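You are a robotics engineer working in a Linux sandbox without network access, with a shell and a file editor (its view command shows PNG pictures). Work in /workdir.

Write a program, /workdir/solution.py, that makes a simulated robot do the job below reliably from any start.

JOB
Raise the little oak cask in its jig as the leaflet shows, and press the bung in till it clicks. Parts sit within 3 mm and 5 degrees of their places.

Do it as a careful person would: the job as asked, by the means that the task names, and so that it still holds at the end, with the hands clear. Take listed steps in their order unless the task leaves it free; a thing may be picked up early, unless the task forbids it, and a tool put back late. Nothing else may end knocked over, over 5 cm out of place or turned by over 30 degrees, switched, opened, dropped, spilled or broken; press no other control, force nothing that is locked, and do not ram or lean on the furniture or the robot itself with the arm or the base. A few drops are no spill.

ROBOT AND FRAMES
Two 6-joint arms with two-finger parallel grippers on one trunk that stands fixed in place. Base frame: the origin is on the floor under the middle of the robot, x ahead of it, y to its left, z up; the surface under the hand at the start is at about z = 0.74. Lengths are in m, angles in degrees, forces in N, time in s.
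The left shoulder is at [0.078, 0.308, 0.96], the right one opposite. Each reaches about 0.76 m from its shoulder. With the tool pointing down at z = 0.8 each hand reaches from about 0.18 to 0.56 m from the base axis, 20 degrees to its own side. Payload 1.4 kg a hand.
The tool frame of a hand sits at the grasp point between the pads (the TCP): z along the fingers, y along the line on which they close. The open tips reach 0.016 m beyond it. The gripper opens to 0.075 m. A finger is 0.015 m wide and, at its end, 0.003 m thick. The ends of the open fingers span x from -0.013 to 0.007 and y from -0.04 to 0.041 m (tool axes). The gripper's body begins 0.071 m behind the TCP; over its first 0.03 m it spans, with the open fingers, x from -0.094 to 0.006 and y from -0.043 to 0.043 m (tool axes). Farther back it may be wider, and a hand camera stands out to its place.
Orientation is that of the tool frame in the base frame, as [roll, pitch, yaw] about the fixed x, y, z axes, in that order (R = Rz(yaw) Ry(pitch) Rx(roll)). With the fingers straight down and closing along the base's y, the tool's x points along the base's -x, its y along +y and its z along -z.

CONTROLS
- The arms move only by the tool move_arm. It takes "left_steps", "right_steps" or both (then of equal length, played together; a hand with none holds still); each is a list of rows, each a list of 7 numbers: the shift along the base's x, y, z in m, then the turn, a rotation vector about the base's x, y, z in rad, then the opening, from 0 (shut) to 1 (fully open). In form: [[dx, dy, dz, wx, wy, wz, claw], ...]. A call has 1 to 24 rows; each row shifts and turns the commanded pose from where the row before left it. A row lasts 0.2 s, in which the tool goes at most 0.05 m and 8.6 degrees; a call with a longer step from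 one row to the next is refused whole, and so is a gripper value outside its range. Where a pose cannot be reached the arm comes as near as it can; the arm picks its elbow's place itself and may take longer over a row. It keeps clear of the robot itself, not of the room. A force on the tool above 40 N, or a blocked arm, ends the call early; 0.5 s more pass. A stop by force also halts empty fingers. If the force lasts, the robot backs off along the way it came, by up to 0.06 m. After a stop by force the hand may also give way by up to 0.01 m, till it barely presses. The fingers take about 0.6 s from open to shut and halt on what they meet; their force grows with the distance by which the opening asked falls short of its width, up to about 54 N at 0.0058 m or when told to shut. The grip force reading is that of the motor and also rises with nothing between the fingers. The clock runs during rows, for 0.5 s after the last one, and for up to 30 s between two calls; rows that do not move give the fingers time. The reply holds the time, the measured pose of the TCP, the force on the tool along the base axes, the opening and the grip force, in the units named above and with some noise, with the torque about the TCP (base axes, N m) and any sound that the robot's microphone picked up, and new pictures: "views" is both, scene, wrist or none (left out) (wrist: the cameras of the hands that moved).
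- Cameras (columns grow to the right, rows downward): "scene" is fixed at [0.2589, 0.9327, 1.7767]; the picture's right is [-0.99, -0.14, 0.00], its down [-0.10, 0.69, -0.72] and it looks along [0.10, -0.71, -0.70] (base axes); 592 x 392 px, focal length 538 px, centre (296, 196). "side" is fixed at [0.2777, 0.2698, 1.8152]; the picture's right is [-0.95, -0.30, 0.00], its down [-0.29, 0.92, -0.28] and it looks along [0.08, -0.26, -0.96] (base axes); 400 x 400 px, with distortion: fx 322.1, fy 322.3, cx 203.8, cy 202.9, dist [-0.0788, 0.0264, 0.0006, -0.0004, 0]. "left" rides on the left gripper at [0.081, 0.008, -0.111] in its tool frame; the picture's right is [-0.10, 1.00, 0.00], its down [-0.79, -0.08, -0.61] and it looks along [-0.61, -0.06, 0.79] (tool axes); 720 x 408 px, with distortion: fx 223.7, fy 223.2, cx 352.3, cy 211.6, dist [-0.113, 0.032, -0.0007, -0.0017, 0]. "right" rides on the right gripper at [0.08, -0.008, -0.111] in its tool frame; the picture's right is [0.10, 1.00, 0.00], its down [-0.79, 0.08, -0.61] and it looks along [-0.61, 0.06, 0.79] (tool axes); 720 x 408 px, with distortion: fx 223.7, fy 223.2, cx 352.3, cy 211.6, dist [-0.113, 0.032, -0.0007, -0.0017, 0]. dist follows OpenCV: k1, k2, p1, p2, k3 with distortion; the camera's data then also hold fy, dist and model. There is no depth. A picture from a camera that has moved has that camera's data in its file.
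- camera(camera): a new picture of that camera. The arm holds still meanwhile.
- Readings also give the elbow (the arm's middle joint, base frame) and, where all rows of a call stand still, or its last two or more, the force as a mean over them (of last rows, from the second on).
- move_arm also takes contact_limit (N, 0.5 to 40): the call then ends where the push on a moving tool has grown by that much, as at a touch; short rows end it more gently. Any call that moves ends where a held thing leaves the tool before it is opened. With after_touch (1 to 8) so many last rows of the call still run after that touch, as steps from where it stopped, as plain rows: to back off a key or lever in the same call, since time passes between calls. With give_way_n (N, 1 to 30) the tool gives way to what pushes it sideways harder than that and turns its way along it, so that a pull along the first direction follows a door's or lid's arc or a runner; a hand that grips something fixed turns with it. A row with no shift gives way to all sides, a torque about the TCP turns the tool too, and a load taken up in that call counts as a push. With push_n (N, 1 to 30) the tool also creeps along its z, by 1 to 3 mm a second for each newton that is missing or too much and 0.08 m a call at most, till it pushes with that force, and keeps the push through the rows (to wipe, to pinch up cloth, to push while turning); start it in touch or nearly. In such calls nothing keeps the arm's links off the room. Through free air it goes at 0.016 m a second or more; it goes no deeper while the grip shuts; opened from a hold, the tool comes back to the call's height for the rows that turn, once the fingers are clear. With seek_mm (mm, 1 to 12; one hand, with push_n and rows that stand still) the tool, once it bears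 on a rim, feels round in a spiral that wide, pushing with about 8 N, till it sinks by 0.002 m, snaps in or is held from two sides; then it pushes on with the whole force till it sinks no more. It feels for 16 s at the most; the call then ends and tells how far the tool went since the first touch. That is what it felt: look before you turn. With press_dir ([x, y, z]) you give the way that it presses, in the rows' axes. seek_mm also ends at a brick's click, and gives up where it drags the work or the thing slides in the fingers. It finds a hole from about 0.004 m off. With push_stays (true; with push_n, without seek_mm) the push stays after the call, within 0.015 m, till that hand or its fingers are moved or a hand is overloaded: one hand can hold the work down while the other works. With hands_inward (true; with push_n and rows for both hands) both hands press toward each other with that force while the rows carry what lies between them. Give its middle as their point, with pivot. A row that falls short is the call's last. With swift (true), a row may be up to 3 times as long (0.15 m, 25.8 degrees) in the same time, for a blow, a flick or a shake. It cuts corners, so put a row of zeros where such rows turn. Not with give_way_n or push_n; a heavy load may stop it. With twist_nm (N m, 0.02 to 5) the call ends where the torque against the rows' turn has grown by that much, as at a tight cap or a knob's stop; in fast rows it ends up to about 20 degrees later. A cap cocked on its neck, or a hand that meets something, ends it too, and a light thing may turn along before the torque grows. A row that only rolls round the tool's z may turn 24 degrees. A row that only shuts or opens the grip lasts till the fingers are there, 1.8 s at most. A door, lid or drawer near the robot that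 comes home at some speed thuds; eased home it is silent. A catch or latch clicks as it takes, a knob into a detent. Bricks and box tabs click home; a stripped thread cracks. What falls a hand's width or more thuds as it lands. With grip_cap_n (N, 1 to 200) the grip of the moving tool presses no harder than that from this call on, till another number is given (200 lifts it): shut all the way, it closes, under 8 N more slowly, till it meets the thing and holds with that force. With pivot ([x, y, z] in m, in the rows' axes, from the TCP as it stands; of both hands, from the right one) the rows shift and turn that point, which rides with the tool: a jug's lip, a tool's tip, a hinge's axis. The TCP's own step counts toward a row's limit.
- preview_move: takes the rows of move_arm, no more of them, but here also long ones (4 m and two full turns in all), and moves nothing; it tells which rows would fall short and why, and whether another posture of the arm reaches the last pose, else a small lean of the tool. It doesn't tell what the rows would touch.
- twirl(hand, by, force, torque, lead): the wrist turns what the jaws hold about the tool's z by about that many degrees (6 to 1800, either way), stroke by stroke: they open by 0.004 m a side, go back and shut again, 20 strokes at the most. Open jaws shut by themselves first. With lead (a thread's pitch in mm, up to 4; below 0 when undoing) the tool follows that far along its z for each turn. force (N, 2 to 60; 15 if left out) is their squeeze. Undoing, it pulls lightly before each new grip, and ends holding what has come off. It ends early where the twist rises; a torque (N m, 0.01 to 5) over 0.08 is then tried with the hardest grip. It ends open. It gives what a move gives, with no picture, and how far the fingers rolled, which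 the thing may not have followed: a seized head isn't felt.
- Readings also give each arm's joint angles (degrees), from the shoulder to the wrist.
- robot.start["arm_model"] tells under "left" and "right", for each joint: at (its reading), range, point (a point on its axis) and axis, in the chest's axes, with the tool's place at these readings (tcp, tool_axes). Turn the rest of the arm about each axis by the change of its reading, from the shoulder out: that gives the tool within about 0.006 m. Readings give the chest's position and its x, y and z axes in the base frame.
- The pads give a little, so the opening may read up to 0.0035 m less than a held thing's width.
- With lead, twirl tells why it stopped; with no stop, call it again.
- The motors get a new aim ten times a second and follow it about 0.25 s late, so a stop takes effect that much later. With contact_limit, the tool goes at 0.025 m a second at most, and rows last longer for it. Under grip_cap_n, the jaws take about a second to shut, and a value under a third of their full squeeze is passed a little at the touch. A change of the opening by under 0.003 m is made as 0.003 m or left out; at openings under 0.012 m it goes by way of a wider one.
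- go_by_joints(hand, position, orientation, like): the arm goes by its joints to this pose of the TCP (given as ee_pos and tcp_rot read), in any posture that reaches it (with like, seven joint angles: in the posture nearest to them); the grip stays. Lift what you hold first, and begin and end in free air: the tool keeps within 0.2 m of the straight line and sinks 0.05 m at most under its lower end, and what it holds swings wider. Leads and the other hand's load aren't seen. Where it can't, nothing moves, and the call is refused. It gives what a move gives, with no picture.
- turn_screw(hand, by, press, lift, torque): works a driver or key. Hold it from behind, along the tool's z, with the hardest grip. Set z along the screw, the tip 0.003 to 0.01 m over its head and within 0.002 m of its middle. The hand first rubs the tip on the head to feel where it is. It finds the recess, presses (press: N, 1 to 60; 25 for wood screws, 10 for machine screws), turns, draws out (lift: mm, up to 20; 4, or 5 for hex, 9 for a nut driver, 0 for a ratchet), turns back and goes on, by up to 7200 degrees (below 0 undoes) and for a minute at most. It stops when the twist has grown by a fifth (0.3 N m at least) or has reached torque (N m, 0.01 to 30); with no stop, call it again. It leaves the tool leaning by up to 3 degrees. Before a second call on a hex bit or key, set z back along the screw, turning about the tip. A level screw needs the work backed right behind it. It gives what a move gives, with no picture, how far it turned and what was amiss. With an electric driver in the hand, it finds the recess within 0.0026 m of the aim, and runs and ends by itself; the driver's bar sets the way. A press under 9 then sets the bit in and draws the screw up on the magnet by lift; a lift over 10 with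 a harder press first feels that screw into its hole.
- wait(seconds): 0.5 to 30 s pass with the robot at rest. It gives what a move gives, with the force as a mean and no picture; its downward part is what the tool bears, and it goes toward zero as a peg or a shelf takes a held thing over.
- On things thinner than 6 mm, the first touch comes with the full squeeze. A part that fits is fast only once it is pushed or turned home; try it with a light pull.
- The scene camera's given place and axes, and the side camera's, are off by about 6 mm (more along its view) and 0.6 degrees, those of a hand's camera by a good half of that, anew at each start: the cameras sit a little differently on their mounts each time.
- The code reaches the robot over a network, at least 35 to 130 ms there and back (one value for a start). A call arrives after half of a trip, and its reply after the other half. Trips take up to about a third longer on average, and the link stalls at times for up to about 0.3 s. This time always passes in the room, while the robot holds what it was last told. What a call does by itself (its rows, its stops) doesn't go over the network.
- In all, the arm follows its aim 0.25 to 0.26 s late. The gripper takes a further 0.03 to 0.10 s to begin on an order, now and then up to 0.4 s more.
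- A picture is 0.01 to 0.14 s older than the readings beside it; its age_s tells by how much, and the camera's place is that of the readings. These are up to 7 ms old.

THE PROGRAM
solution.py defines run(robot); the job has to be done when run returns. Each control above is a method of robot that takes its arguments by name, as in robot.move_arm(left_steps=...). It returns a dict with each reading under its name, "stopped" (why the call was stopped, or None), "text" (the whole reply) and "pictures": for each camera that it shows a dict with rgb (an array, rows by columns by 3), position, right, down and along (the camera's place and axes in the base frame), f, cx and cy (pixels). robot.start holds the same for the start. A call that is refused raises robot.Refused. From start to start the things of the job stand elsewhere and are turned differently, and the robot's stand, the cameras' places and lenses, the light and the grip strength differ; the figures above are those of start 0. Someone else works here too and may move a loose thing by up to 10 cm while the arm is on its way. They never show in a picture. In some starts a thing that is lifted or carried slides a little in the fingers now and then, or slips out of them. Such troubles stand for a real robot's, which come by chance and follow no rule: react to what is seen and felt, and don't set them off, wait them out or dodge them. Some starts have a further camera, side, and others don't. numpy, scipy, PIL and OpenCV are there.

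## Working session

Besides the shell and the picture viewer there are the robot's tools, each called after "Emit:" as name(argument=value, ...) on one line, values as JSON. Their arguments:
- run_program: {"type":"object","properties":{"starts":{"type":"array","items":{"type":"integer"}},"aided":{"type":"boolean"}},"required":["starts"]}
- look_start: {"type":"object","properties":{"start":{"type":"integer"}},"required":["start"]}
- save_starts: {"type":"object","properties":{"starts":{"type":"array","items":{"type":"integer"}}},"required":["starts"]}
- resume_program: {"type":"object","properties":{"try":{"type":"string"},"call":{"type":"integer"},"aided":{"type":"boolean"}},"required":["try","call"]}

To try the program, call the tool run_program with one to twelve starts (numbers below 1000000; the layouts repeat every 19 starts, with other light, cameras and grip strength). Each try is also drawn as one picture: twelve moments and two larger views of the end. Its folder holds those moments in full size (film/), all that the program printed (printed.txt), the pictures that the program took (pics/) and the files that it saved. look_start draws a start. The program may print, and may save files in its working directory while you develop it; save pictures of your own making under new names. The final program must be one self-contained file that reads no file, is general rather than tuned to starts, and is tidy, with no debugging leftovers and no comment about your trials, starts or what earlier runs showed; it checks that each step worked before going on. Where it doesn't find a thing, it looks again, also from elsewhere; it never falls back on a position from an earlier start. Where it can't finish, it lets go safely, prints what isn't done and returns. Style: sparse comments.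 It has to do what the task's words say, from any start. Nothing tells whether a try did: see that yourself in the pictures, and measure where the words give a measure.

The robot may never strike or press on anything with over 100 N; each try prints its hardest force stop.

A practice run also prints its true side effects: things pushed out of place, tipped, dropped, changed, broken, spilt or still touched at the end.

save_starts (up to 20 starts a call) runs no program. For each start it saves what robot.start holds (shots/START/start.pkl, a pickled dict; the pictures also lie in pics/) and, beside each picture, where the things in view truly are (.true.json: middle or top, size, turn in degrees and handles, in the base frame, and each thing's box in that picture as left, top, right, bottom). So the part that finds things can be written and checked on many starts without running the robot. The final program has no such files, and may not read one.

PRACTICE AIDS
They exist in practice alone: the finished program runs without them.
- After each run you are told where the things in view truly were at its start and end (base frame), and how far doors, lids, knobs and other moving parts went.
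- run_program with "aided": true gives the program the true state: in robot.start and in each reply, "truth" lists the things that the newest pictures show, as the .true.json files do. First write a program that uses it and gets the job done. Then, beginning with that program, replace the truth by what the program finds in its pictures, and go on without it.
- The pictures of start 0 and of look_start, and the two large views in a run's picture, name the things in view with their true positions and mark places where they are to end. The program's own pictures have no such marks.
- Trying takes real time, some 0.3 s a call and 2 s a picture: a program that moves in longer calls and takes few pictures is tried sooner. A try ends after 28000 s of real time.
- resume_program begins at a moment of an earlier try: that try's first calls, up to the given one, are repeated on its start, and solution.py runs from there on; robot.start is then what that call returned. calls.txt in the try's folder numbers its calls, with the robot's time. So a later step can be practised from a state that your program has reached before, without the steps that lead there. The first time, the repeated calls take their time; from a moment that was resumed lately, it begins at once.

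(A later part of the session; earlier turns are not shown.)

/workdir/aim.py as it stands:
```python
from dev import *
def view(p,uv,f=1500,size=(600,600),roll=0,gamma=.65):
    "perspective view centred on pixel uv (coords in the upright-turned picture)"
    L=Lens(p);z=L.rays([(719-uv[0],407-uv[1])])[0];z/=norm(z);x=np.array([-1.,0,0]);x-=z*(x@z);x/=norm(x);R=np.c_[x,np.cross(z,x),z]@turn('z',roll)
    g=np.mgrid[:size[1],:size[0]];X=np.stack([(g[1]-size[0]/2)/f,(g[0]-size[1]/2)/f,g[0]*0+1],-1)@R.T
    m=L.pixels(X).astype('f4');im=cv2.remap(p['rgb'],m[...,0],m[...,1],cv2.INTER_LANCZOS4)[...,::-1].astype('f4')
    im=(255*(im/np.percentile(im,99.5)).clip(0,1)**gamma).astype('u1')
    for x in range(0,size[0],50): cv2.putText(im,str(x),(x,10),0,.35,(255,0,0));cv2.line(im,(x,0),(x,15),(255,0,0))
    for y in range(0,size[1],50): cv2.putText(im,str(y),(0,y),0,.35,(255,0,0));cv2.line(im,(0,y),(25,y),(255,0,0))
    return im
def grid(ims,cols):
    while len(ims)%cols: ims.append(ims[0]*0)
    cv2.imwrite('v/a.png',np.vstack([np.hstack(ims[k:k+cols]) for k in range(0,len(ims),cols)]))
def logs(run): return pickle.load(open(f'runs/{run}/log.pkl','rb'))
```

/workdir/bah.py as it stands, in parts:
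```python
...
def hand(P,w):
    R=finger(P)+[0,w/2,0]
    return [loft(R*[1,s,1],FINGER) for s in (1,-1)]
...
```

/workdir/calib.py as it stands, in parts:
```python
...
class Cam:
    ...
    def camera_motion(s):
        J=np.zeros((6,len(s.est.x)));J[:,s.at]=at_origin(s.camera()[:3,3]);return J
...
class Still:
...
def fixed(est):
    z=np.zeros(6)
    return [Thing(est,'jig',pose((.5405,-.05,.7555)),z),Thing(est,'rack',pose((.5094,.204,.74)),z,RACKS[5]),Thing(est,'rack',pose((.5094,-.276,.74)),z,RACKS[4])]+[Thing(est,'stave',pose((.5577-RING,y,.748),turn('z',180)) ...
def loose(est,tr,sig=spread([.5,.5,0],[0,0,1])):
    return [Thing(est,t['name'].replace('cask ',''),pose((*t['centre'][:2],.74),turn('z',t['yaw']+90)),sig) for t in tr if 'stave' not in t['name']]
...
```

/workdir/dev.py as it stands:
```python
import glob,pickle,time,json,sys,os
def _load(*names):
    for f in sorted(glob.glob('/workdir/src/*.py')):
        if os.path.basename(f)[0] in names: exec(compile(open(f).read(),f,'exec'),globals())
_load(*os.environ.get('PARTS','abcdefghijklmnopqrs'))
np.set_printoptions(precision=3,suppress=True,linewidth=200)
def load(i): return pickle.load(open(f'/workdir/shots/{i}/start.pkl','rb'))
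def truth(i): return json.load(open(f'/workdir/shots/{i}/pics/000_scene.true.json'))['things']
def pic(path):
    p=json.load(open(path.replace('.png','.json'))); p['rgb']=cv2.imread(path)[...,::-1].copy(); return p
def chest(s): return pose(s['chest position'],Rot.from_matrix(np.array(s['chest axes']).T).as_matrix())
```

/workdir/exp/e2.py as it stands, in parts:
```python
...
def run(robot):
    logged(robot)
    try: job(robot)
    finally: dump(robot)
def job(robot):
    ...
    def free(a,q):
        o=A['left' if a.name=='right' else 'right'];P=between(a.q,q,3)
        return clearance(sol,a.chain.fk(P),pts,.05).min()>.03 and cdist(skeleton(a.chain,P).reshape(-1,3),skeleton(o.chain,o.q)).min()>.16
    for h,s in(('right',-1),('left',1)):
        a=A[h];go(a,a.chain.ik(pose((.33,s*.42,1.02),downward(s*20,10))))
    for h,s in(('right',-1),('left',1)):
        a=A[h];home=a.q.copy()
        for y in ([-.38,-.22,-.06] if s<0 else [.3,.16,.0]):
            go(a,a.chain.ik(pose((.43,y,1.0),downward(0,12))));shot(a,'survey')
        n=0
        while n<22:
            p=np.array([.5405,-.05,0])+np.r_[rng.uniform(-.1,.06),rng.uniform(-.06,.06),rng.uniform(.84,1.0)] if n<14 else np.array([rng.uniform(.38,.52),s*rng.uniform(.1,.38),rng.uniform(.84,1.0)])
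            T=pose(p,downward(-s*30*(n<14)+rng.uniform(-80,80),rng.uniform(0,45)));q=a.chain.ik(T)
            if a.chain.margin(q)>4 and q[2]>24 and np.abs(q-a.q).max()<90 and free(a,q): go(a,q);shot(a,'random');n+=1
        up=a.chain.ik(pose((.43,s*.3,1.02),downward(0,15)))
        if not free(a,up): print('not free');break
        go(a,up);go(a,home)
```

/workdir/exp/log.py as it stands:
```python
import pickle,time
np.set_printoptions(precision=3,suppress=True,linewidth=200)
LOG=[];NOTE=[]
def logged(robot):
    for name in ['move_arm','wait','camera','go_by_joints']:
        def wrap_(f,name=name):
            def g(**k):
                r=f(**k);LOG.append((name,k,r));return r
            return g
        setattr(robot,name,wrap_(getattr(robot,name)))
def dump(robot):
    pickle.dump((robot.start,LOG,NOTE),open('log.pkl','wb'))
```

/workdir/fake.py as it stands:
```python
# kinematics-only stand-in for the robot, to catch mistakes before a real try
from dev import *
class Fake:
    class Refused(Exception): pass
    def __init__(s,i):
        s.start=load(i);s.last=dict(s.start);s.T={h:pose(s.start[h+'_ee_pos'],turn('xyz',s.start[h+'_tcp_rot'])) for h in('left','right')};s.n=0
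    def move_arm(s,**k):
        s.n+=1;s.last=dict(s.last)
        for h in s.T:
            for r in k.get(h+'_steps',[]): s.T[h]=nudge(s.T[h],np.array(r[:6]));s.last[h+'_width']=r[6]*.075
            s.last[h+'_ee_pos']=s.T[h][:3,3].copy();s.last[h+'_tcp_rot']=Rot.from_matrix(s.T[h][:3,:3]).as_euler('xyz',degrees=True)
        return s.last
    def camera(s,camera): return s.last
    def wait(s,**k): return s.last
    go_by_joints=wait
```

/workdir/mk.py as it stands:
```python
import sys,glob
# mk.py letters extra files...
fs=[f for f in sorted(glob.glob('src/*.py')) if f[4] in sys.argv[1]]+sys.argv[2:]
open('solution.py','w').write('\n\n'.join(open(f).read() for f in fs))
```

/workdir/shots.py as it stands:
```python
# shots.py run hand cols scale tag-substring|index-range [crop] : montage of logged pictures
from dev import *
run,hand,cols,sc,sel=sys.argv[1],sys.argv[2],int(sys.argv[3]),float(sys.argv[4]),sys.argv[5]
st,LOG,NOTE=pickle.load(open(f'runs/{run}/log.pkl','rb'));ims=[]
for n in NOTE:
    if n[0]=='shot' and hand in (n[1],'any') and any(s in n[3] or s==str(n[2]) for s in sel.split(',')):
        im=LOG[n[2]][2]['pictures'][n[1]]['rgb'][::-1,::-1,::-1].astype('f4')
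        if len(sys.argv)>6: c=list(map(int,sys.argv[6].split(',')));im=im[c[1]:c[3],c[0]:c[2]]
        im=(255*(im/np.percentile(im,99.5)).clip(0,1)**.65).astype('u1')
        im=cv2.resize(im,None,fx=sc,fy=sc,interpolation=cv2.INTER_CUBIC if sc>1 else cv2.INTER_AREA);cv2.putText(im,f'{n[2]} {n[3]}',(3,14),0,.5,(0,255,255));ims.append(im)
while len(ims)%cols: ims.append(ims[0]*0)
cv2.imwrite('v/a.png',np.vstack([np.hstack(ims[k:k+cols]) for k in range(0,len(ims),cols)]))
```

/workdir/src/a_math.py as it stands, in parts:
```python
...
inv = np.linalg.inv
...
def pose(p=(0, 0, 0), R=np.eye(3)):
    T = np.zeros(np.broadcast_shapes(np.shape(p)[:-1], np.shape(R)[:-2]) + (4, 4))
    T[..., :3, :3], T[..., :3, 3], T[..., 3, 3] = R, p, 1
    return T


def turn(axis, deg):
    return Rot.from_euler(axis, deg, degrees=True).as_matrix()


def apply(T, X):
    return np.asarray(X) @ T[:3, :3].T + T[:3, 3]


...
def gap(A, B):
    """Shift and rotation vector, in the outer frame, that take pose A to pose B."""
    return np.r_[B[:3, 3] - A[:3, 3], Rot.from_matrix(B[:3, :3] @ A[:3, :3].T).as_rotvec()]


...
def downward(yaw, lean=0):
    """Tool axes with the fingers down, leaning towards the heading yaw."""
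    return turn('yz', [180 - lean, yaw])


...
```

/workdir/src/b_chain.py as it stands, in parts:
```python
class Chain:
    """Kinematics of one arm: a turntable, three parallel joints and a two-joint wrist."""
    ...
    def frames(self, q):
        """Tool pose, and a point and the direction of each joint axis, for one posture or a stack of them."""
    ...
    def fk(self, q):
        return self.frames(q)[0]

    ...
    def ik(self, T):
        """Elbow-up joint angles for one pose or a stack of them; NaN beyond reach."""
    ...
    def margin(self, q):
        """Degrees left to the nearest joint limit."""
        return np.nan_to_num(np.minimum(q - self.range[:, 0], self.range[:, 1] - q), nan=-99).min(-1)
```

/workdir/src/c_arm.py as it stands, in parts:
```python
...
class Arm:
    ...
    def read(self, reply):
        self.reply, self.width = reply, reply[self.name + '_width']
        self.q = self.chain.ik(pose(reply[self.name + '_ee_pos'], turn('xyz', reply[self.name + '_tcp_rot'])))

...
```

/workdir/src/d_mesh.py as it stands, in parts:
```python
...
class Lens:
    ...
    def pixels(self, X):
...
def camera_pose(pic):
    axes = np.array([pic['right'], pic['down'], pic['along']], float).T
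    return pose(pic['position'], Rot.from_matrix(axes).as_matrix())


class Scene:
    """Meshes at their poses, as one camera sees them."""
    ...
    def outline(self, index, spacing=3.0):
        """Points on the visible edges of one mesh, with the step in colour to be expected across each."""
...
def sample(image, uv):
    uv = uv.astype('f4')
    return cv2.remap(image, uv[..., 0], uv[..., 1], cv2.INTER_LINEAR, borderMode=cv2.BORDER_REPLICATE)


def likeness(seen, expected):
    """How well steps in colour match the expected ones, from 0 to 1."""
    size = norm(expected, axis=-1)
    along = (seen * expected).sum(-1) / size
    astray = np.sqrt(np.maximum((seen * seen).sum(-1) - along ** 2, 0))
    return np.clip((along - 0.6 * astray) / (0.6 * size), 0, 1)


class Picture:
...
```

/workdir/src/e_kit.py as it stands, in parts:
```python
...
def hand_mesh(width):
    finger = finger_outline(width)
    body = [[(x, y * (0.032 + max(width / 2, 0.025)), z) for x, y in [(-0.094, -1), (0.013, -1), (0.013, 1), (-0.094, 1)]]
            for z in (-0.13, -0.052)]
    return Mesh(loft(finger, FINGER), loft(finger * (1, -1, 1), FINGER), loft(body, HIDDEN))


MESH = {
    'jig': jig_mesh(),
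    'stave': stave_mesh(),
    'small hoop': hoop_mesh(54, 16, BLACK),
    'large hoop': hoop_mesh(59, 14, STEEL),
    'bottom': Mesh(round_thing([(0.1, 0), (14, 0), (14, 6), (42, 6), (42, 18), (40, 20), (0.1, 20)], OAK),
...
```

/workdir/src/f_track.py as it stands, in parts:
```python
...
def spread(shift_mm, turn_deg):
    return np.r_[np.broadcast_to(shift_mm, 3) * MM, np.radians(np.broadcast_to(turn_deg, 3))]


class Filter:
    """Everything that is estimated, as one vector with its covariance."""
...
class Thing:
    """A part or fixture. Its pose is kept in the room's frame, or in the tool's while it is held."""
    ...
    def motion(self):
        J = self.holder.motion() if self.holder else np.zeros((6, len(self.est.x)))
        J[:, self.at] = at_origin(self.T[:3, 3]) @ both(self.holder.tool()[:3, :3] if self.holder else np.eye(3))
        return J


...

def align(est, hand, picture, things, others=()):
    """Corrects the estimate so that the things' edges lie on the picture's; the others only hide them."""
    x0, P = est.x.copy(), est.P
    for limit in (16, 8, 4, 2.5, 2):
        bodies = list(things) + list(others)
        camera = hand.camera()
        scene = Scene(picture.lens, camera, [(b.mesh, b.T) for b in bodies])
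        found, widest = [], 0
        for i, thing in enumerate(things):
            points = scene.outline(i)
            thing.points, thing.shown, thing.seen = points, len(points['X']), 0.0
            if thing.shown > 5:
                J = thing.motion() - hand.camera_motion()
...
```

```bash
cd /workdir && cat > t1.py <<'E'
from dev import *
st=load(0)
for h,s in(('right',-1),('left',1)):
    c=Chain(st['arm_model'][h],pose(st['chest position']))
    for y in ([-.38,-.22,-.06] if s<0 else [.3,.16,.0]):
        for x,z,le in[(.43,1,12),(.43,.98,15),(.45,1,22)]:
            q=c.ik(pose((x,y,z),downward(np.degrees(np.arctan2(y-s*.3,x-.06))*.5,le)));print(h,y,x,z,le,q.round(0),c.margin(q).round())
E
python3 t1.py
```

```text
right -0.38 0.43 1 12 [-12.  23.  71.  74.  89.  -6.] 14.0
right -0.38 0.43 0.98 15 [-12.  19.  81.  65.  88.  -6.] 23.0
right -0.38 0.45 1 22 [-12.  17.  80.  60.  88.  -6.] 28.0
right -0.22 0.43 1 12 [12. 23. 71. 74. 91.  6.] 14.0
right -0.22 0.43 0.98 15 [12. 19. 81. 65. 92.  6.] 23.0
right -0.22 0.45 1 22 [12. 17. 80. 60. 92.  6.] 28.0
right -0.06 0.43 1 12 [33. 43. 40. 86. 93. 16.] 2.0
right -0.06 0.43 0.98 15 [33. 36. 56. 73. 94. 16.] 15.0
right -0.06 0.45 1 22 [32. 33. 57. 69. 96. 15.] 19.0
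left 0.3 0.43 1 12 [ 0. 21. 74. 73. 90.  0.] 15.0
left 0.3 0.43 0.98 15 [ 0. 17. 84. 64. 90.  0.] 24.0
left 0.3 0.45 1 22 [ 0. 15. 83. 60. 90.  0.] 28.0
left 0.16 0.43 1 12 [21. 27. 65. 76. 92. 10.] 12.0
left 0.16 0.43 0.98 15 [21. 23. 75. 66. 93. 10.] 22.0
left 0.16 0.45 1 22 [20. 21. 75. 62. 94. 10.] 26.0
left 0.0 0.43 1 12 [39. nan nan nan 94. 19.] -99.0
left 0.0 0.43 0.98 15 [39. 51. 30. 85. 95. 19.] 3.0
left 0.0 0.45 1 22 [38. 47. 33. 79. 97. 18.] 9.0
```

```bash
cd /workdir && sed -i 's/\[.3,.16,.0\]/[.32,.18,.04]/; s/pose((.43,y,1.0),downward(0,12))/pose((.45,y,1.0),downward(np.degrees(np.arctan2(y-s*.3,.39))*.5,22))/' exp/e2.py && python3 mk.py abcdeh exp/log.py exp/e2.py && cat > t1.py <<'E'
from fake import *
import importlib,solution
for i in (1,2,3,9,12,14):
  t=time.time();f=Fake(i);f.start['stopped']=None;f.last['stopped']=None;solution.LOG.clear();solution.run(f);print(f.n,time.time()-t,{k:len(m.dots) for k,m in MESH.items()})
E
timeout 500 python3 t1.py; rm -f log.pkl
```

```text
106 0.9001033306121826 {'jig': 446, 'stave': 150, 'small hoop': 176, 'large hoop': 200, 'bottom': 218, 'head': 320, 'bung': 66}
106 0.9743330478668213 {'jig': 446, 'stave': 150, 'small hoop': 176, 'large hoop': 200, 'bottom': 218, 'head': 320, 'bung': 66}
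106 0.8524816036224365 {'jig': 446, 'stave': 150, 'small hoop': 176, 'large hoop': 200, 'bottom': 218, 'head': 320, 'bung': 66}
not free
105 0.7605295181274414 {'jig': 446, 'stave': 150, 'small hoop': 176, 'large hoop': 200, 'bottom': 218, 'head': 320, 'bung': 66}
107 0.7927107810974121 {'jig': 446, 'stave': 150, 'small hoop': 176, 'large hoop': 200, 'bottom': 218, 'head': 320, 'bung': 66}
106 0.771392822265625 {'jig': 446, 'stave': 150, 'small hoop': 176, 'large hoop': 200, 'bottom': 218, 'head': 320, 'bung': 66}
```

Emit:
run_program(starts=[1,2,3,9,12,14])

```text
start 1: the program ran to its end; ended at 253 s after 106 calls; force stops 0; side effects: none; picture: runs/009_start1/film.png
truly, at the start (base frame, m): small hoop middle [0.401, 0.142, 0.748], turned -89.0 degrees; large hoop middle [0.409, -0.262, 0.747], turned -91.0 degrees; large hoop middle [0.391, 0.283, 0.747], turned -88.0 degrees; small hoop middle [0.412, -0.411, 0.748], turned -88.0 degrees; cask bottom middle [0.419, 0.017, 0.757], turned -98.0 degrees; oak stave middle [0.508, 0.092, 0.818], turned -90.0 degrees; oak stave middle [0.508, 0.148, 0.818], turned -90.0 degrees; oak stave middle [0.508, 0.204, 0.818], turned -90.0 degrees; oak stave middle [0.508, 0.26, 0.818], turned -90.0 degrees; oak stave middle [0.508, 0.316, 0.818], turned -90.0 degrees; oak stave middle [0.508, -0.192, 0.818], turned -90.0 degrees; oak stave middle [0.508, -0.248, 0.818], turned -90.0 degrees; oak stave middle [0.508, -0.304, 0.818], turned -90.0 degrees; oak stave middle [0.508, -0.36, 0.818], turned -90.0 degrees; cask head middle [0.377, -0.11, 0.754], turned -78.0 degrees; bung middle [0.509, -0.461, 0.754], turned -101.0 degrees
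truly, at the end (base frame, m): small hoop middle [0.401, 0.142, 0.748], turned -89.0 degrees; large hoop middle [0.409, -0.262, 0.747], turned -91.0 degrees; large hoop middle [0.391, 0.283, 0.747], turned -88.0 degrees; small hoop middle [0.412, -0.411, 0.748], turned -88.0 degrees; cask bottom middle [0.419, 0.017, 0.757], turned -98.0 degrees; oak stave middle [0.508, 0.092, 0.818], turned -90.0 degrees; oak stave middle [0.508, 0.148, 0.818], turned -90.0 degrees; oak stave middle [0.508, 0.204, 0.818], turned -90.0 degrees; oak stave middle [0.508, 0.26, 0.818], turned -90.0 degrees; oak stave middle [0.508, 0.316, 0.818], turned -90.0 degrees; oak stave middle [0.508, -0.192, 0.818], turned -90.0 degrees; oak stave middle [0.508, -0.248, 0.818], turned -90.0 degrees; oak stave middle [0.508, -0.304, 0.818], turned -90.0 degrees; oak stave middle [0.508, -0.36, 0.818], turned -90.0 degrees; cask head middle [0.377, -0.11, 0.754], turned -78.0 degrees; bung middle [0.509, -0.461, 0.754], turned -101.0 degrees

start 2: the program ran to its end; ended at 250 s after 106 calls; force stops 0; side effects: none; picture: runs/009_start2/film.png
truly, at the start (base frame, m): small hoop middle [0.39, 0.142, 0.748], turned -85.0 degrees; large hoop middle [0.413, -0.252, 0.747], turned -96.0 degrees; large hoop middle [0.384, 0.313, 0.747], turned -79.0 degrees; small hoop middle [0.378, -0.415, 0.748], turned -97.0 degrees; cask bottom middle [0.378, 0.025, 0.757], turned -89.0 degrees; oak stave middle [0.508, 0.092, 0.818], turned -90.0 degrees; oak stave middle [0.508, 0.148, 0.818], turned -90.0 degrees; oak stave middle [0.508, 0.204, 0.818], turned -90.0 degrees; oak stave middle [0.508, 0.26, 0.818], turned -90.0 degrees; oak stave middle [0.508, 0.316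, 0.818], turned -90.0 degrees; oak stave middle [0.508, -0.192, 0.818], turned -90.0 degrees; oak stave middle [0.508, -0.248, 0.818], turned -90.0 degrees; oak stave middle [0.508, -0.304, 0.818], turned -90.0 degrees; oak stave middle [0.508, -0.36, 0.818], turned -90.0 degrees; cask head middle [0.399, -0.112, 0.754], turned -85.0 degrees; bung middle [0.487, -0.412, 0.754], turned -103.0 degrees
truly, at the end (base frame, m): small hoop middle [0.39, 0.142, 0.748], turned -85.0 degrees; large hoop middle [0.413, -0.252, 0.747], turned -96.0 degrees; large hoop middle [0.384, 0.313, 0.747], turned -79.0 degrees; small hoop middle [0.378, -0.415, 0.748], turned -97.0 degrees; cask bottom middle [0.378, 0.025, 0.757], turned -89.0 degrees; oak stave middle [0.508, 0.092, 0.818], turned -90.0 degrees; oak stave middle [0.508, 0.148, 0.818], turned -90.0 degrees; oak stave middle [0.508, 0.204, 0.818], turned -90.0 degrees; oak stave middle [0.508, 0.26, 0.818], turned -90.0 degrees; oak stave middle [0.508, 0.316, 0.818], turned -90.0 degrees; oak stave middle [0.508, -0.192, 0.818], turned -90.0 degrees; oak stave middle [0.508, -0.248, 0.818], turned -90.0 degrees; oak stave middle [0.508, -0.304, 0.818], turned -90.0 degrees; oak stave middle [0.508, -0.36, 0.818], turned -90.0 degrees; cask head middle [0.399, -0.112, 0.754], turned -85.0 degrees; bung middle [0.487, -0.412, 0.754], turned -103.0 degrees

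start 3: the program ran to its end; ended at 242 s after 106 calls; force stops 0; side effects: none; picture: runs/009_start3/film.png
truly, at the start (base frame, m): small hoop middle [0.41, 0.145, 0.748], turned -92.0 degrees; large hoop middle [0.382, -0.25, 0.747], turned -89.0 degrees; large hoop middle [0.421, 0.335, 0.747], turned -93.0 degrees; small hoop middle [0.382, -0.393, 0.748], turned -103.0 degrees; cask bottom middle [0.402, 0.03, 0.757], turned -89.0 degrees; oak stave middle [0.508, 0.092, 0.818], turned -90.0 degrees; oak stave middle [0.508, 0.148, 0.818], turned -90.0 degrees; oak stave middle [0.508, 0.204, 0.818], turned -90.0 degrees; oak stave middle [0.508, 0.26, 0.818], turned -90.0 degrees; oak stave middle [0.508, 0.316, 0.818], turned -90.0 degrees; oak stave middle [0.508, -0.192, 0.818], turned -90.0 degrees; oak stave middle [0.508, -0.248, 0.818], turned -90.0 degrees; oak stave middle [0.508, -0.304, 0.818], turned -90.0 degrees; oak stave middle [0.508, -0.36, 0.818], turned -90.0 degrees; cask head middle [0.401, -0.101, 0.754], turned -94.0 degrees; bung middle [0.591, -0.471, 0.754], turned -57.0 degrees
truly, at the end (base frame, m): small hoop middle [0.41, 0.145, 0.748], turned -92.0 degrees; large hoop middle [0.382, -0.25, 0.747], turned -89.0 degrees; large hoop middle [0.421, 0.335, 0.747], turned -93.0 degrees; small hoop middle [0.382, -0.393, 0.748], turned -103.0 degrees; cask bottom middle [0.402, 0.03, 0.757], turned -89.0 degrees; oak stave middle [0.508, 0.092, 0.818], turned -90.0 degrees; oak stave middle [0.508, 0.148, 0.818], turned -90.0 degrees; oak stave middle [0.508, 0.204, 0.818], turned -90.0 degrees; oak stave middle [0.508, 0.26, 0.818], turned -90.0 degrees; oak stave middle [0.508, 0.316,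 0.818], turned -90.0 degrees; oak stave middle [0.508, -0.192, 0.818], turned -90.0 degrees; oak stave middle [0.508, -0.248, 0.818], turned -90.0 degrees; oak stave middle [0.508, -0.304, 0.818], turned -90.0 degrees; oak stave middle [0.508, -0.36, 0.818], turned -90.0 degrees; cask head middle [0.401, -0.101, 0.754], turned -94.0 degrees; bung middle [0.591, -0.471, 0.754], turned -57.0 degrees

start 9: the program ran to its end; ended at 257 s after 107 calls; force stops 0; side effects: none; picture: runs/009_start9/film.png
truly, at the start (base frame, m): small hoop middle [0.423, 0.141, 0.748], turned -84.0 degrees; large hoop middle [0.41, -0.257, 0.747], turned -89.0 degrees; large hoop middle [0.403, 0.316, 0.747], turned -108.0 degrees; small hoop middle [0.378, -0.44, 0.748], turned -85.0 degrees; cask bottom middle [0.373, 0.02, 0.757], turned -89.0 degrees; oak stave middle [0.508, 0.092, 0.818], turned -90.0 degrees; oak stave middle [0.508, 0.148, 0.818], turned -90.0 degrees; oak stave middle [0.508, 0.204, 0.818], turned -90.0 degrees; oak stave middle [0.508, 0.26, 0.818], turned -90.0 degrees; oak stave middle [0.508, 0.316, 0.818], turned -90.0 degrees; oak stave middle [0.508, -0.192, 0.818], turned -90.0 degrees; oak stave middle [0.508, -0.248, 0.818], turned -90.0 degrees; oak stave middle [0.508, -0.304, 0.818], turned -90.0 degrees; oak stave middle [0.508, -0.36, 0.818], turned -90.0 degrees; cask head middle [0.424, -0.121, 0.754], turned -90.0 degrees; bung middle [0.49, -0.464, 0.754], turned -100.0 degrees
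truly, at the end (base frame, m): small hoop middle [0.423, 0.141, 0.748], turned -84.0 degrees; large hoop middle [0.41, -0.257, 0.747], turned -89.0 degrees; large hoop middle [0.403, 0.316, 0.747], turned -108.0 degrees; small hoop middle [0.378, -0.44, 0.748], turned -85.0 degrees; cask bottom middle [0.373, 0.02, 0.757], turned -89.0 degrees; oak stave middle [0.508, 0.092, 0.818], turned -90.0 degrees; oak stave middle [0.508, 0.148, 0.818], turned -90.0 degrees; oak stave middle [0.508, 0.204, 0.818], turned -90.0 degrees; oak stave middle [0.508, 0.26, 0.818], turned -90.0 degrees; oak stave middle [0.508, 0.316, 0.818], turned -90.0 degrees; oak stave middle [0.508, -0.192, 0.818], turned -90.0 degrees; oak stave middle [0.508, -0.248, 0.818], turned -90.0 degrees; oak stave middle [0.508, -0.304, 0.818], turned -90.0 degrees; oak stave middle [0.508, -0.36, 0.818], turned -90.0 degrees; cask head middle [0.424, -0.121, 0.754], turned -90.0 degrees; bung middle [0.49, -0.464, 0.754], turned -100.0 degrees

start 12: the program ran to its end; ended at 254 s after 107 calls; force stops 0; side effects: none; picture: runs/009_start12/film.png
truly, at the start (base frame, m): small hoop middle [0.426, 0.154, 0.748], turned -91.0 degrees; large hoop middle [0.395, -0.259, 0.747], turned -88.0 degrees; large hoop middle [0.385, 0.292, 0.747], turned -100.0 degrees; small hoop middle [0.383, -0.414, 0.748], turned -79.0 degrees; cask bottom middle [0.409, 0.015, 0.757], turned -67.0 degrees; oak stave middle [0.508, 0.092, 0.818], turned -90.0 degrees; oak stave middle [0.508, 0.148, 0.818], turned -90.0 degrees; oak stave middle [0.508, 0.204, 0.818], turned -90.0 degrees; oak stave middle [0.508, 0.26, 0.818], turned -90.0 degrees; oak stave middle [0.508, 0.316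, 0.818], turned -90.0 degrees; oak stave middle [0.508, -0.192, 0.818], turned -90.0 degrees; oak stave middle [0.508, -0.248, 0.818], turned -90.0 degrees; oak stave middle [0.508, -0.304, 0.818], turned -90.0 degrees; oak stave middle [0.508, -0.36, 0.818], turned -90.0 degrees; cask head middle [0.383, -0.122, 0.754], turned -90.0 degrees; bung middle [0.595, -0.442, 0.754], turned -89.0 degrees
truly, at the end (base frame, m): small hoop middle [0.426, 0.154, 0.748], turned -91.0 degrees; large hoop middle [0.395, -0.259, 0.747], turned -88.0 degrees; large hoop middle [0.385, 0.292, 0.747], turned -100.0 degrees; small hoop middle [0.383, -0.414, 0.748], turned -79.0 degrees; cask bottom middle [0.409, 0.015, 0.757], turned -67.0 degrees; oak stave middle [0.508, 0.092, 0.818], turned -90.0 degrees; oak stave middle [0.508, 0.148, 0.818], turned -90.0 degrees; oak stave middle [0.508, 0.204, 0.818], turned -90.0 degrees; oak stave middle [0.508, 0.26, 0.818], turned -90.0 degrees; oak stave middle [0.508, 0.316, 0.818], turned -90.0 degrees; oak stave middle [0.508, -0.192, 0.818], turned -90.0 degrees; oak stave middle [0.508, -0.248, 0.818], turned -90.0 degrees; oak stave middle [0.508, -0.304, 0.818], turned -90.0 degrees; oak stave middle [0.508, -0.36, 0.818], turned -90.0 degrees; cask head middle [0.383, -0.122, 0.754], turned -90.0 degrees; bung middle [0.595, -0.442, 0.754], turned -89.0 degrees

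start 14: the program ran to its end; ended at 253 s after 106 calls; force stops 0; side effects: none; picture: runs/009_start14/film.png
truly, at the start (base frame, m): small hoop middle [0.39, 0.143, 0.748], turned -78.0 degrees; large hoop middle [0.395, -0.261, 0.747], turned -94.0 degrees; large hoop middle [0.387, 0.342, 0.747], turned -92.0 degrees; small hoop middle [0.417, -0.431, 0.748], turned -101.0 degrees; cask bottom middle [0.383, 0.019, 0.757], turned -89.0 degrees; oak stave middle [0.508, 0.092, 0.818], turned -90.0 degrees; oak stave middle [0.508, 0.148, 0.818], turned -90.0 degrees; oak stave middle [0.508, 0.204, 0.818], turned -90.0 degrees; oak stave middle [0.508, 0.26, 0.818], turned -90.0 degrees; oak stave middle [0.508, 0.316, 0.818], turned -90.0 degrees; oak stave middle [0.508, -0.192, 0.818], turned -90.0 degrees; oak stave middle [0.508, -0.248, 0.818], turned -90.0 degrees; oak stave middle [0.508, -0.304, 0.818], turned -90.0 degrees; oak stave middle [0.508, -0.36, 0.818], turned -90.0 degrees; cask head middle [0.386, -0.094, 0.754], turned -91.0 degrees; bung middle [0.516, -0.446, 0.754], turned -115.0 degrees
truly, at the end (base frame, m): small hoop middle [0.39, 0.143, 0.748], turned -78.0 degrees; large hoop middle [0.395, -0.261, 0.747], turned -94.0 degrees; large hoop middle [0.387, 0.342, 0.747], turned -92.0 degrees; small hoop middle [0.417, -0.431, 0.748], turned -101.0 degrees; cask bottom middle [0.383, 0.019, 0.757], turned -89.0 degrees; oak stave middle [0.508, 0.092, 0.818], turned -90.0 degrees; oak stave middle [0.508, 0.148, 0.818], turned -90.0 degrees; oak stave middle [0.508, 0.204, 0.818], turned -90.0 degrees; oak stave middle [0.508, 0.26, 0.818], turned -90.0 degrees; oak stave middle [0.508,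 0.316, 0.818], turned -90.0 degrees; oak stave middle [0.508, -0.192, 0.818], turned -90.0 degrees; oak stave middle [0.508, -0.248, 0.818], turned -90.0 degrees; oak stave middle [0.508, -0.304, 0.818], turned -90.0 degrees; oak stave middle [0.508, -0.36, 0.818], turned -90.0 degrees; cask head middle [0.386, -0.094, 0.754], turned -91.0 degrees; bung middle [0.516, -0.446, 0.754], turned -115.0 degrees
```

```bash
cd /workdir && python3 shots.py 009_start3 any 2 0.9 survey && ls -la runs/009_start3 && du -sh runs && df -h /workdir | tail -1
```

```text
total 47848
drwxr-xr-x  4 agent agent     4096 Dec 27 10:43 .
drwxr-xr-x 17 agent agent     4096 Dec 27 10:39 ..
-rw-r--r--  1 agent agent     2074 Jan  1  1970 calls.txt
drwxr-xr-x  2 agent agent     4096 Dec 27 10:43 film
-rw-r--r--  1 agent agent  1636881 Jan  1  1970 film.png
-rw-r--r--  1 agent agent 47306426 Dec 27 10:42 log.pkl
drwxr-xr-x  2 agent agent     4096 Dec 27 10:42 pics
-rw-r--r--  1 agent agent        0 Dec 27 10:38 printed.txt
-rw-r--r--  1 agent agent    26075 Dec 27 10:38 solution.py
593M	runs
/dev/vda        252G  2.1G   80G   3% /
```

View /workdir/v/a.png

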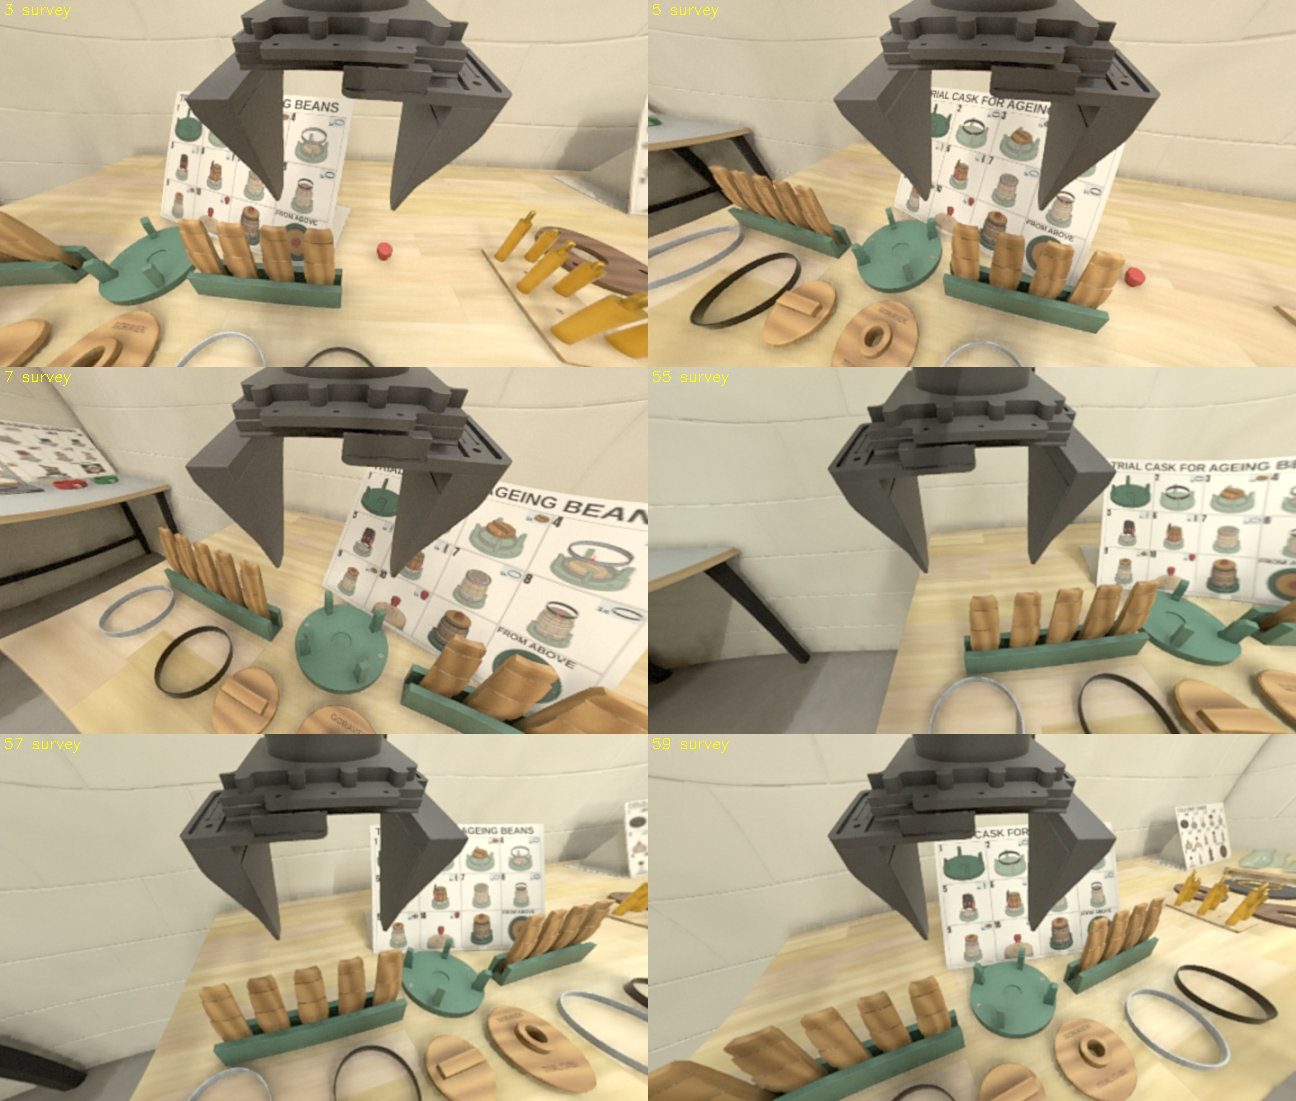

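```bash
cd /workdir && python3 - <<'E'
s=open('src/f_track.py').read()
a=s.index('def align')
s=s[:a]+'''def search(est, hand, picture, things, others=()):
    """Moves the estimate, as far as the first thing's place is in doubt, to where the edges suit the picture best."""
    camera, rng = hand.camera(), np.random.default_rng(0)
    scene = Scene(picture.lens, camera, [(b.mesh, b.T) for b in list(things) + list(others)])
    motions = [thing.motion() - hand.camera_motion() for thing in things]
    w, U = np.linalg.eigh(motions[0] @ est.P @ motions[0].T)
    basis = est.P @ motions[0].T @ U / np.sqrt(w + 1e-12)
    found = []
    for i, (thing, J) in enumerate(zip(things, motions)):
        points = scene.outline(i, 4.0)
        X = apply(thing.T, points['X'])
        shifts = [J[:3] @ b + np.cross(J[3:] @ b, X) for b in basis.T]
        found.append((apply(inv(camera), X), np.stack(shifts, 1) @ camera[:3, :3], points['normal'], points['step']))
    X, shifts, normal, step = map(np.concatenate, zip(*found))
    if len(X) < 10:
        return 0.0
    tries, width = np.zeros((1, 6)), 1.3
    for count, beside, few in ((3000, 4, 120), (1200, 3, 200), (600, 2, 300), (300, 1.5, 300)):
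        k = slice(None, None, len(X) // few + 1)
        tries = np.r_[tries, tries[rng.integers(len(tries), size=count)] + width * rng.normal(size=(count, 6))]
        uv = picture.lens.pixels(X[k] + np.tensordot(tries, shifts[k], (1, 1)))
        tone = cv2.GaussianBlur(picture.tone, (0, 0), beside / 3)
        suits = likeness(sample(tone, uv + beside * normal[k]) - sample(tone, uv - beside * normal[k]), step[k])
        merit = suits.mean(1) - 0.002 * (tries ** 2).sum(1)
        tries, width = tries[np.argsort(-merit)[:count // 60]], width * 0.35
    est.x = est.x + basis @ tries[0]
    return merit.max()


'''+s[a:]
s=s.replace('''def align(est, hand, picture, things, others=()):''','''def align(est, hand, picture, things, others=(), rough=False):''').replace('''    for limit in (16, 8, 4, 2.5, 2):
''','''    if rough:
        search(est, hand, picture, things, others)
    for limit in (7, 4, 2.5, 2):
''')
open('src/f_track.py','w').write(s)
E
cat > src/g_hand.py <<'E'
MASSES = np.array([1.0, 0.45, 0.4, 0.6])


def load_torque(chain, q):
    """Rough torque of the arm's own weight about each joint."""
    T, p, axes = chain.frames(q)
    wrist = apply(T, chain.wrist)
    middles = np.array([(p[2] + p[3]) / 2, (p[3] + wrist) / 2, wrist, apply(T, (-0.04, 0, -0.1))])
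    carried = np.arange(6)[:, None] <= np.arange(2, 6)
    levers = ((middles - p[:, None]) * (MASSES * carried)[..., None]).sum(1)
    return (np.cross(levers, (0, 0, -9.81)) * axes).sum(1)
E
cat > cal2.py <<'E'
from calib import *
def one(s):
    st,LOG,NOTE=logs(f'009_start{s}');out={}
    for h in('left','right'):
        c=Chain(st['arm_model'][h],pose(st['chest position']));rd=lambda r:pose(r[h+'_ee_pos'],turn('xyz',r[h+'_tcp_rot']))
        nom=inv(rd(st))@camera_pose(st['pictures'][h]);D=[];corr=np.zeros(6);last=c.ik(rd(st));M=nom
        for n in NOTE:
            if n[0]!='shot' or n[1]!=h: continue
            r=LOG[n[2]][2];q=c.ik(rd(r));p=r['pictures'][h];pc=Picture(p)
            est=Filter();cam=Cam(est,c.fk(q+corr)@nom,spread(6,3) if not D else spread(5,1.5));th=fixed(est)+loose(est,truth(s));t=time.time()
            align(est,cam,pc,th,[Still(hand_mesh(.075),cam.camera()@inv(nom))],rough=True)
            T=cam.camera();est=Filter();cam=Cam(est,T,spread(6,1.5));th=fixed(est)+loose(est,truth(s))
            align(est,cam,pc,th,[Still(hand_mesh(.075),cam.camera()@inv(nom))]);T=cam.camera()
            seen=sum(t.seen*t.shown for t in th)/sum(t.shown for t in th)
            est2=Filter();f=Thing(est2,'f',T@inv(nom),spread(2.5,.3),hand_mesh(r[h+'_width']));c2=Cam(est2,T,np.zeros(6));align(est2,c2,pc,[f],rough=True)
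            if seen>.4:
                d=c.ik(T@inv(nom))-q
                if np.isfinite(d).all(): corr=d if not D else .5*(corr+d)
                D.append(dict(q=q,T=T,P=est.P[:6,:6],way=np.sign(q-last),M=inv(f.T)@T,fseen=f.seen))
            last=q
            print(s,h,n[2],q.round(0),(c.ik(T@inv(nom))-q).round(1),'seen %.2f'%seen,gap(nom,inv(f.T)@T)[:3].round(4)*1e3,'%.2f'%f.seen,round(time.time()-t,1),flush=True)
        out[h]=(c,nom,D)
    pickle.dump(out,open(f'cal_{s}.pkl','wb'))
for s in sys.argv[1:]: one(int(s))
E
export OMP_NUM_THREADS=1 OPENBLAS_NUM_THREADS=1; (python3 cal2.py 1 2 3 > c1.txt 2>&1 &  python3 cal2.py 9 12 14 > c2.txt 2>&1; wait); head -52 c2.txt
```

```text
9 left 56 [-3. 16. 83. 60. 88. -2.] [-1.6 -6.2  7.2 -6.5 -3.2 -0.5] seen 0.79 [ 5.1 -1.   0.1] 0.95 1.3
9 left 58 [18. 20. 77. 62. 94.  8.] [-0.1 -6.4  8.  -7.3 -2.5  0.7] seen 0.76 [ 4.9 -1.   0.5] 0.97 1.4
9 left 60 [35. 37. 52. 71. 97. 16.] [ 0.8 -7.5 11.8 -9.8 -1.9  1.5] seen 0.77 [ 5.2 -0.8 -0.3] 0.95 1.3
9 left 62 [ 40.  41.  88.   9.  71. -20.] [ 0.5 -4.5  8.2 -9.5 -1.2  1. ] seen 0.83 [ 5.1 -1.2  0.2] 1.00 1.0
9 left 64 [ 41.  46.  67.  30.  77. -16.] [  0.5  -5.9  10.8 -10.6  -1.4   0.9] seen 0.85 [ 5.  -1.   0.2] 0.90 0.9
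9 left 66 [ 39.  45.  54.  42. 111.  25.] [  1.2  -6.7  11.7 -10.   -1.3   1. ] seen 0.79 [ 5.  -1.   0.2] 0.98 0.8
9 left 68 [ 48.  53.  52.  43. 104.  20.] [  1.   -6.7  12.5 -11.   -1.    1.5] seen 0.83 [ 5.  -1.   0.2] 0.90 1.1
9 left 70 [ 40.  51.  48.  50.  81. -14.] [  0.9  -8.1  14.8 -12.1  -1.2   1.1] seen 0.82 [ 4.9 -0.9  0.3] 0.82 0.9
9 left 72 [ 40.  43.  65.  45.  85. -11.] [ 0.6 -5.9 10.  -9.5 -1.5  1.2] seen 0.83 [ 4.8 -1.   0.4] 0.83 1.0
9 left 74 [ 34.  60.  32.  47. 107.  19.] [  0.5 -13.   24.9 -17.3  -2.2   0.6] seen 0.85 [ 5.  -1.   0.2] 0.97 0.5
9 left 76 [ 47.  36.  85.  21. 111.  25.] [ 1.3 -4.1  6.9 -7.6 -0.9  1.3] seen 0.77 [ 4.9 -1.   0.4] 0.96 1.3
9 left 78 [ 47.  66.  24.  74. 121.  62.] [  1.5 -13.6  26.7 -17.6  -1.6   2.1] seen 0.81 [ 4.9 -1.   0.2] 0.98 1.4
9 left 80 [39. 53. 57. 28. 91.  1.] [  0.9  -6.6  12.3 -11.   -1.1   0.9] seen 0.77 [ 4.9 -1.   0.3] 1.00 1.0
9 left 82 [ 40.  39.  59.  50.  70. -29.] [ 0.5 -6.2 10.4 -9.9 -1.3  1.3] seen 0.81 [ 5.1 -1.1  0.2] 0.98 0.9
9 left 84 [ 38.  37.  80.  32.  81. -15.] [ 0.8 -5.3  8.7 -8.9 -1.5  1. ] seen 0.82 [ 4.9 -0.9  0.4] 0.78 1.0
9 left 86 [ 42.  54.  52.  48.  83. -14.] [  0.5  -7.6  14.  -12.1  -1.6   1.2] seen 0.83 [ 4.9 -1.   0.5] 0.85 1.0
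9 left 88 [ 39.  45.  62.  47.  62. -44.] [  0.6  -6.1  11.1 -10.7  -1.5   1.1] seen 0.82 [ 5.1 -0.9 -0. ] 0.93 1.0
9 left 90 [  8.  -6. 114.  38.  70. -28.] [-0.8 -5.6  4.4 -4.1 -2.8 -0.1] seen 0.83 [ 5.  -0.9  0.1] 0.95 1.0
9 left 92 [ 29.   1. 117.  34. 117.  40.] [ 1.4 -5.6  5.4 -5.  -1.5  1.9] seen 0.78 [ 5.1 -1.   0.2] 0.97 1.0
9 left 94 [-19.   7. 125.  18.  56. -45.] [-3.1 -4.8  5.2 -4.6 -4.2 -2.3] seen 0.81 [ 5.  -1.   0.3] 0.94 1.4
9 left 96 [ -9.  12. 128.   2.  89.  -2.] [-2.  -5.8  6.6 -6.5 -3.6 -0.6] seen 0.83 [ 4.9 -1.   0.4] 0.79 1.1
9 left 98 [ 20.  10.  95.  72. 120.  81.] [ 1.  -4.6  4.7 -4.8 -2.3  2.2] seen 0.74 [ 5.1 -0.8 -0.3] 0.69 1.0
9 left 100 [-9. 25. 81. 75. 92. 65.] [-1.  -5.9  7.6 -7.6 -2.6 -0.2] seen 0.71 [ 4.8 -0.9  0.2] 0.84 0.8
9 left 102 [ 33.  11.  91.  53. 115.  41.] [ 1.4 -4.9  5.2 -5.2 -1.6  2.1] seen 0.80 [ 5.  -1.1  0.2] 0.95 1.1
9 left 104 [  6.   7. 118.  35.  80. -26.] [-1.  -5.6  5.5 -5.2 -2.8 -0.1] seen 0.80 [ 5.2 -0.8  0. ] 0.65 1.4
9 right 3 [-12.  18.  80.  60.  88.  -6.] [-0.5  2.4 -2.6  2.9 -1.1  3.5] seen 0.82 [2.2 1.2 2.2] 0.96 1.1
9 right 5 [12. 17. 80. 61. 92.  6.] [-1.   2.2 -2.2  2.6 -1.2  2.9] seen 0.75 [2.2 1.2 2.1] 0.88 1.7
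9 right 7 [32. 33. 57. 69. 96. 16.] [-1.3  2.3 -2.9  3.2 -1.2  2.5] seen 0.76 [2.2 1.  2.1] 0.98 1.5
9 right 9 [ 26.  38.  61.  73. 100.  48.] [-0.9  2.3 -3.2  3.  -1.1  2.5] seen 0.77 [2.4 1.  1.9] 0.75 1.5
9 right 11 [ 28.  40.  81.  44. 100.  33.] [-1.4  1.8 -2.4  3.  -1.1  2.5] seen 0.74 [2.2 1.3 1.9] 0.46 1.4
9 right 13 [ 30.  30.  84.  41.  80. -20.] [-1.5  1.6 -1.4  2.7 -1.2  2.3] seen 0.87 [2.3 1.2 1.9] 0.58 1.0
9 right 15 [ 32.  26.  84.  31. 106.  19.] [-1.5  1.9 -1.7  2.4 -1.8  2.4] seen 0.72 [2.2 1.1 2.1] 0.97 1.0
9 right 17 [ 27.  56.  51.  46. 102.  22.] [-0.9  2.9 -4.5  4.  -1.2  2.5] seen 0.77 [2.1 1.1 2. ] 0.98 0.8
9 right 19 [ 33.  39.  69.  65. 124.  76.] [-1.5  2.  -2.2  1.9 -1.1  1.9] seen 0.78 [2.4 1.1 2.1] 0.75 0.7
9 right 21 [ 32.  35.  70.  47. 112.  35.] [-1.   2.3 -2.6  2.8 -1.3  2.5] seen 0.77 [2.2 1.1 2.1] 0.95 0.8
9 right 23 [27. 48. 61. 69. 92. 47.] [-0.9  2.6 -3.8  3.5 -0.7  2.6] seen 0.78 [2.3 1.3 1.7] 0.29 1.2
9 right 25 [ 33.  58.  45.  75.  88. -42.] [-1.6  1.9 -2.8  3.2 -0.8  2.3] seen 0.81 [2.4 1.  1.9] 0.62 1.1
9 right 27 [ 36.  58.  46.  73.  82. -67.] [-1.6  2.2 -3.   3.6 -0.6  2.2] seen 0.81 [2.4 1.2 1.8] 0.74 1.0
9 right 29 [ 18.  28.  76.  40.  69. -27.] [-0.9  1.8 -1.7  2.7 -1.3  2.6] seen 0.80 [2.3 1.1 2. ] 0.92 1.0
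9 right 31 [ 17.  54.  40.  80.  54. -81.] [-1.   4.1 -7.   6.  -0.8  2.2] seen 0.79 [2.3 1.2 1.8] 0.57 1.2
9 right 33 [ 28.  43.  62.  65.  87. -15.] [-1.5  2.1 -2.5  3.  -1.3  2.3] seen 0.86 [2.4 1.1 1.9] 0.58 1.3
9 right 35 [ 39.  39.  82.  41. 130.  64.] [-1.6  1.7 -1.7  1.6 -1.3  1.7] seen 0.78 [2.2 1.2 2.1] 0.84 1.4
9 right 37 [ 26.  18. 115.  33. 119.  62.] [-1.3  1.7 -1.2  1.  -1.2  1.9] seen 0.83 [2.  1.2 2.9] 0.52 0.9
9 right 39 [ 10.  10. 118.  28.  90.   1.] [-0.8  2.1 -1.8  2.4 -1.2  2.9] seen 0.79 [2.5 1.  1.5] 0.67 1.0
9 right 41 [ 16.  17.  87.  68.  82. -41.] [-1.5  1.9 -2.   2.7 -1.1  2.4] seen 0.82 [2.3 1.  2.1] 0.70 0.8
9 right 43 [ -3.  11. 101.  40. 109.  30.] [-0.4  2.6 -2.3  2.4 -1.4  3.2] seen 0.85 [2.3 1.1 2.1] 0.99 0.5
9 right 45 [  1.  22.  75.  83.  89. -17.] [-0.9  2.5 -3.   2.9 -1.1  3. ] seen 0.78 [2.3 1.  2. ] 0.68 0.9
9 right 47 [ 13.  14. 122.  19.  84. -13.] [-1.3  1.8 -1.4  2.2 -1.2  2.6] seen 0.79 [2.6 1.2 1.4] 0.46 1.0
9 right 49 [ 19.   9. 116.  31.  91.   3.] [-1.4  2.  -1.7  2.4 -1.4  2.5] seen 0.79 [2.4 1.1 1.7] 0.59 1.0
9 right 51 [ 23.  19.  96.  66. 120.  92.] [-1.6  1.8 -1.8  1.4 -1.   1.9] seen 0.79 [2.3 1.2 2. ] 0.85 1.0
12 left 56 [-3. 16. 82. 60. 89. -1.] [-0.4  2.4 -3.6  4.3  0.7  0.5] seen 0.76 [ 2.1  3.  -3.1] 1.00 1.2
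12 left 58 [18. 20. 76. 63. 93.  8.] [-0.7  2.3 -3.7  4.4  0.8  0.1] seen 0.73 [ 2.3  2.9 -3.1] 0.99 1.6
```

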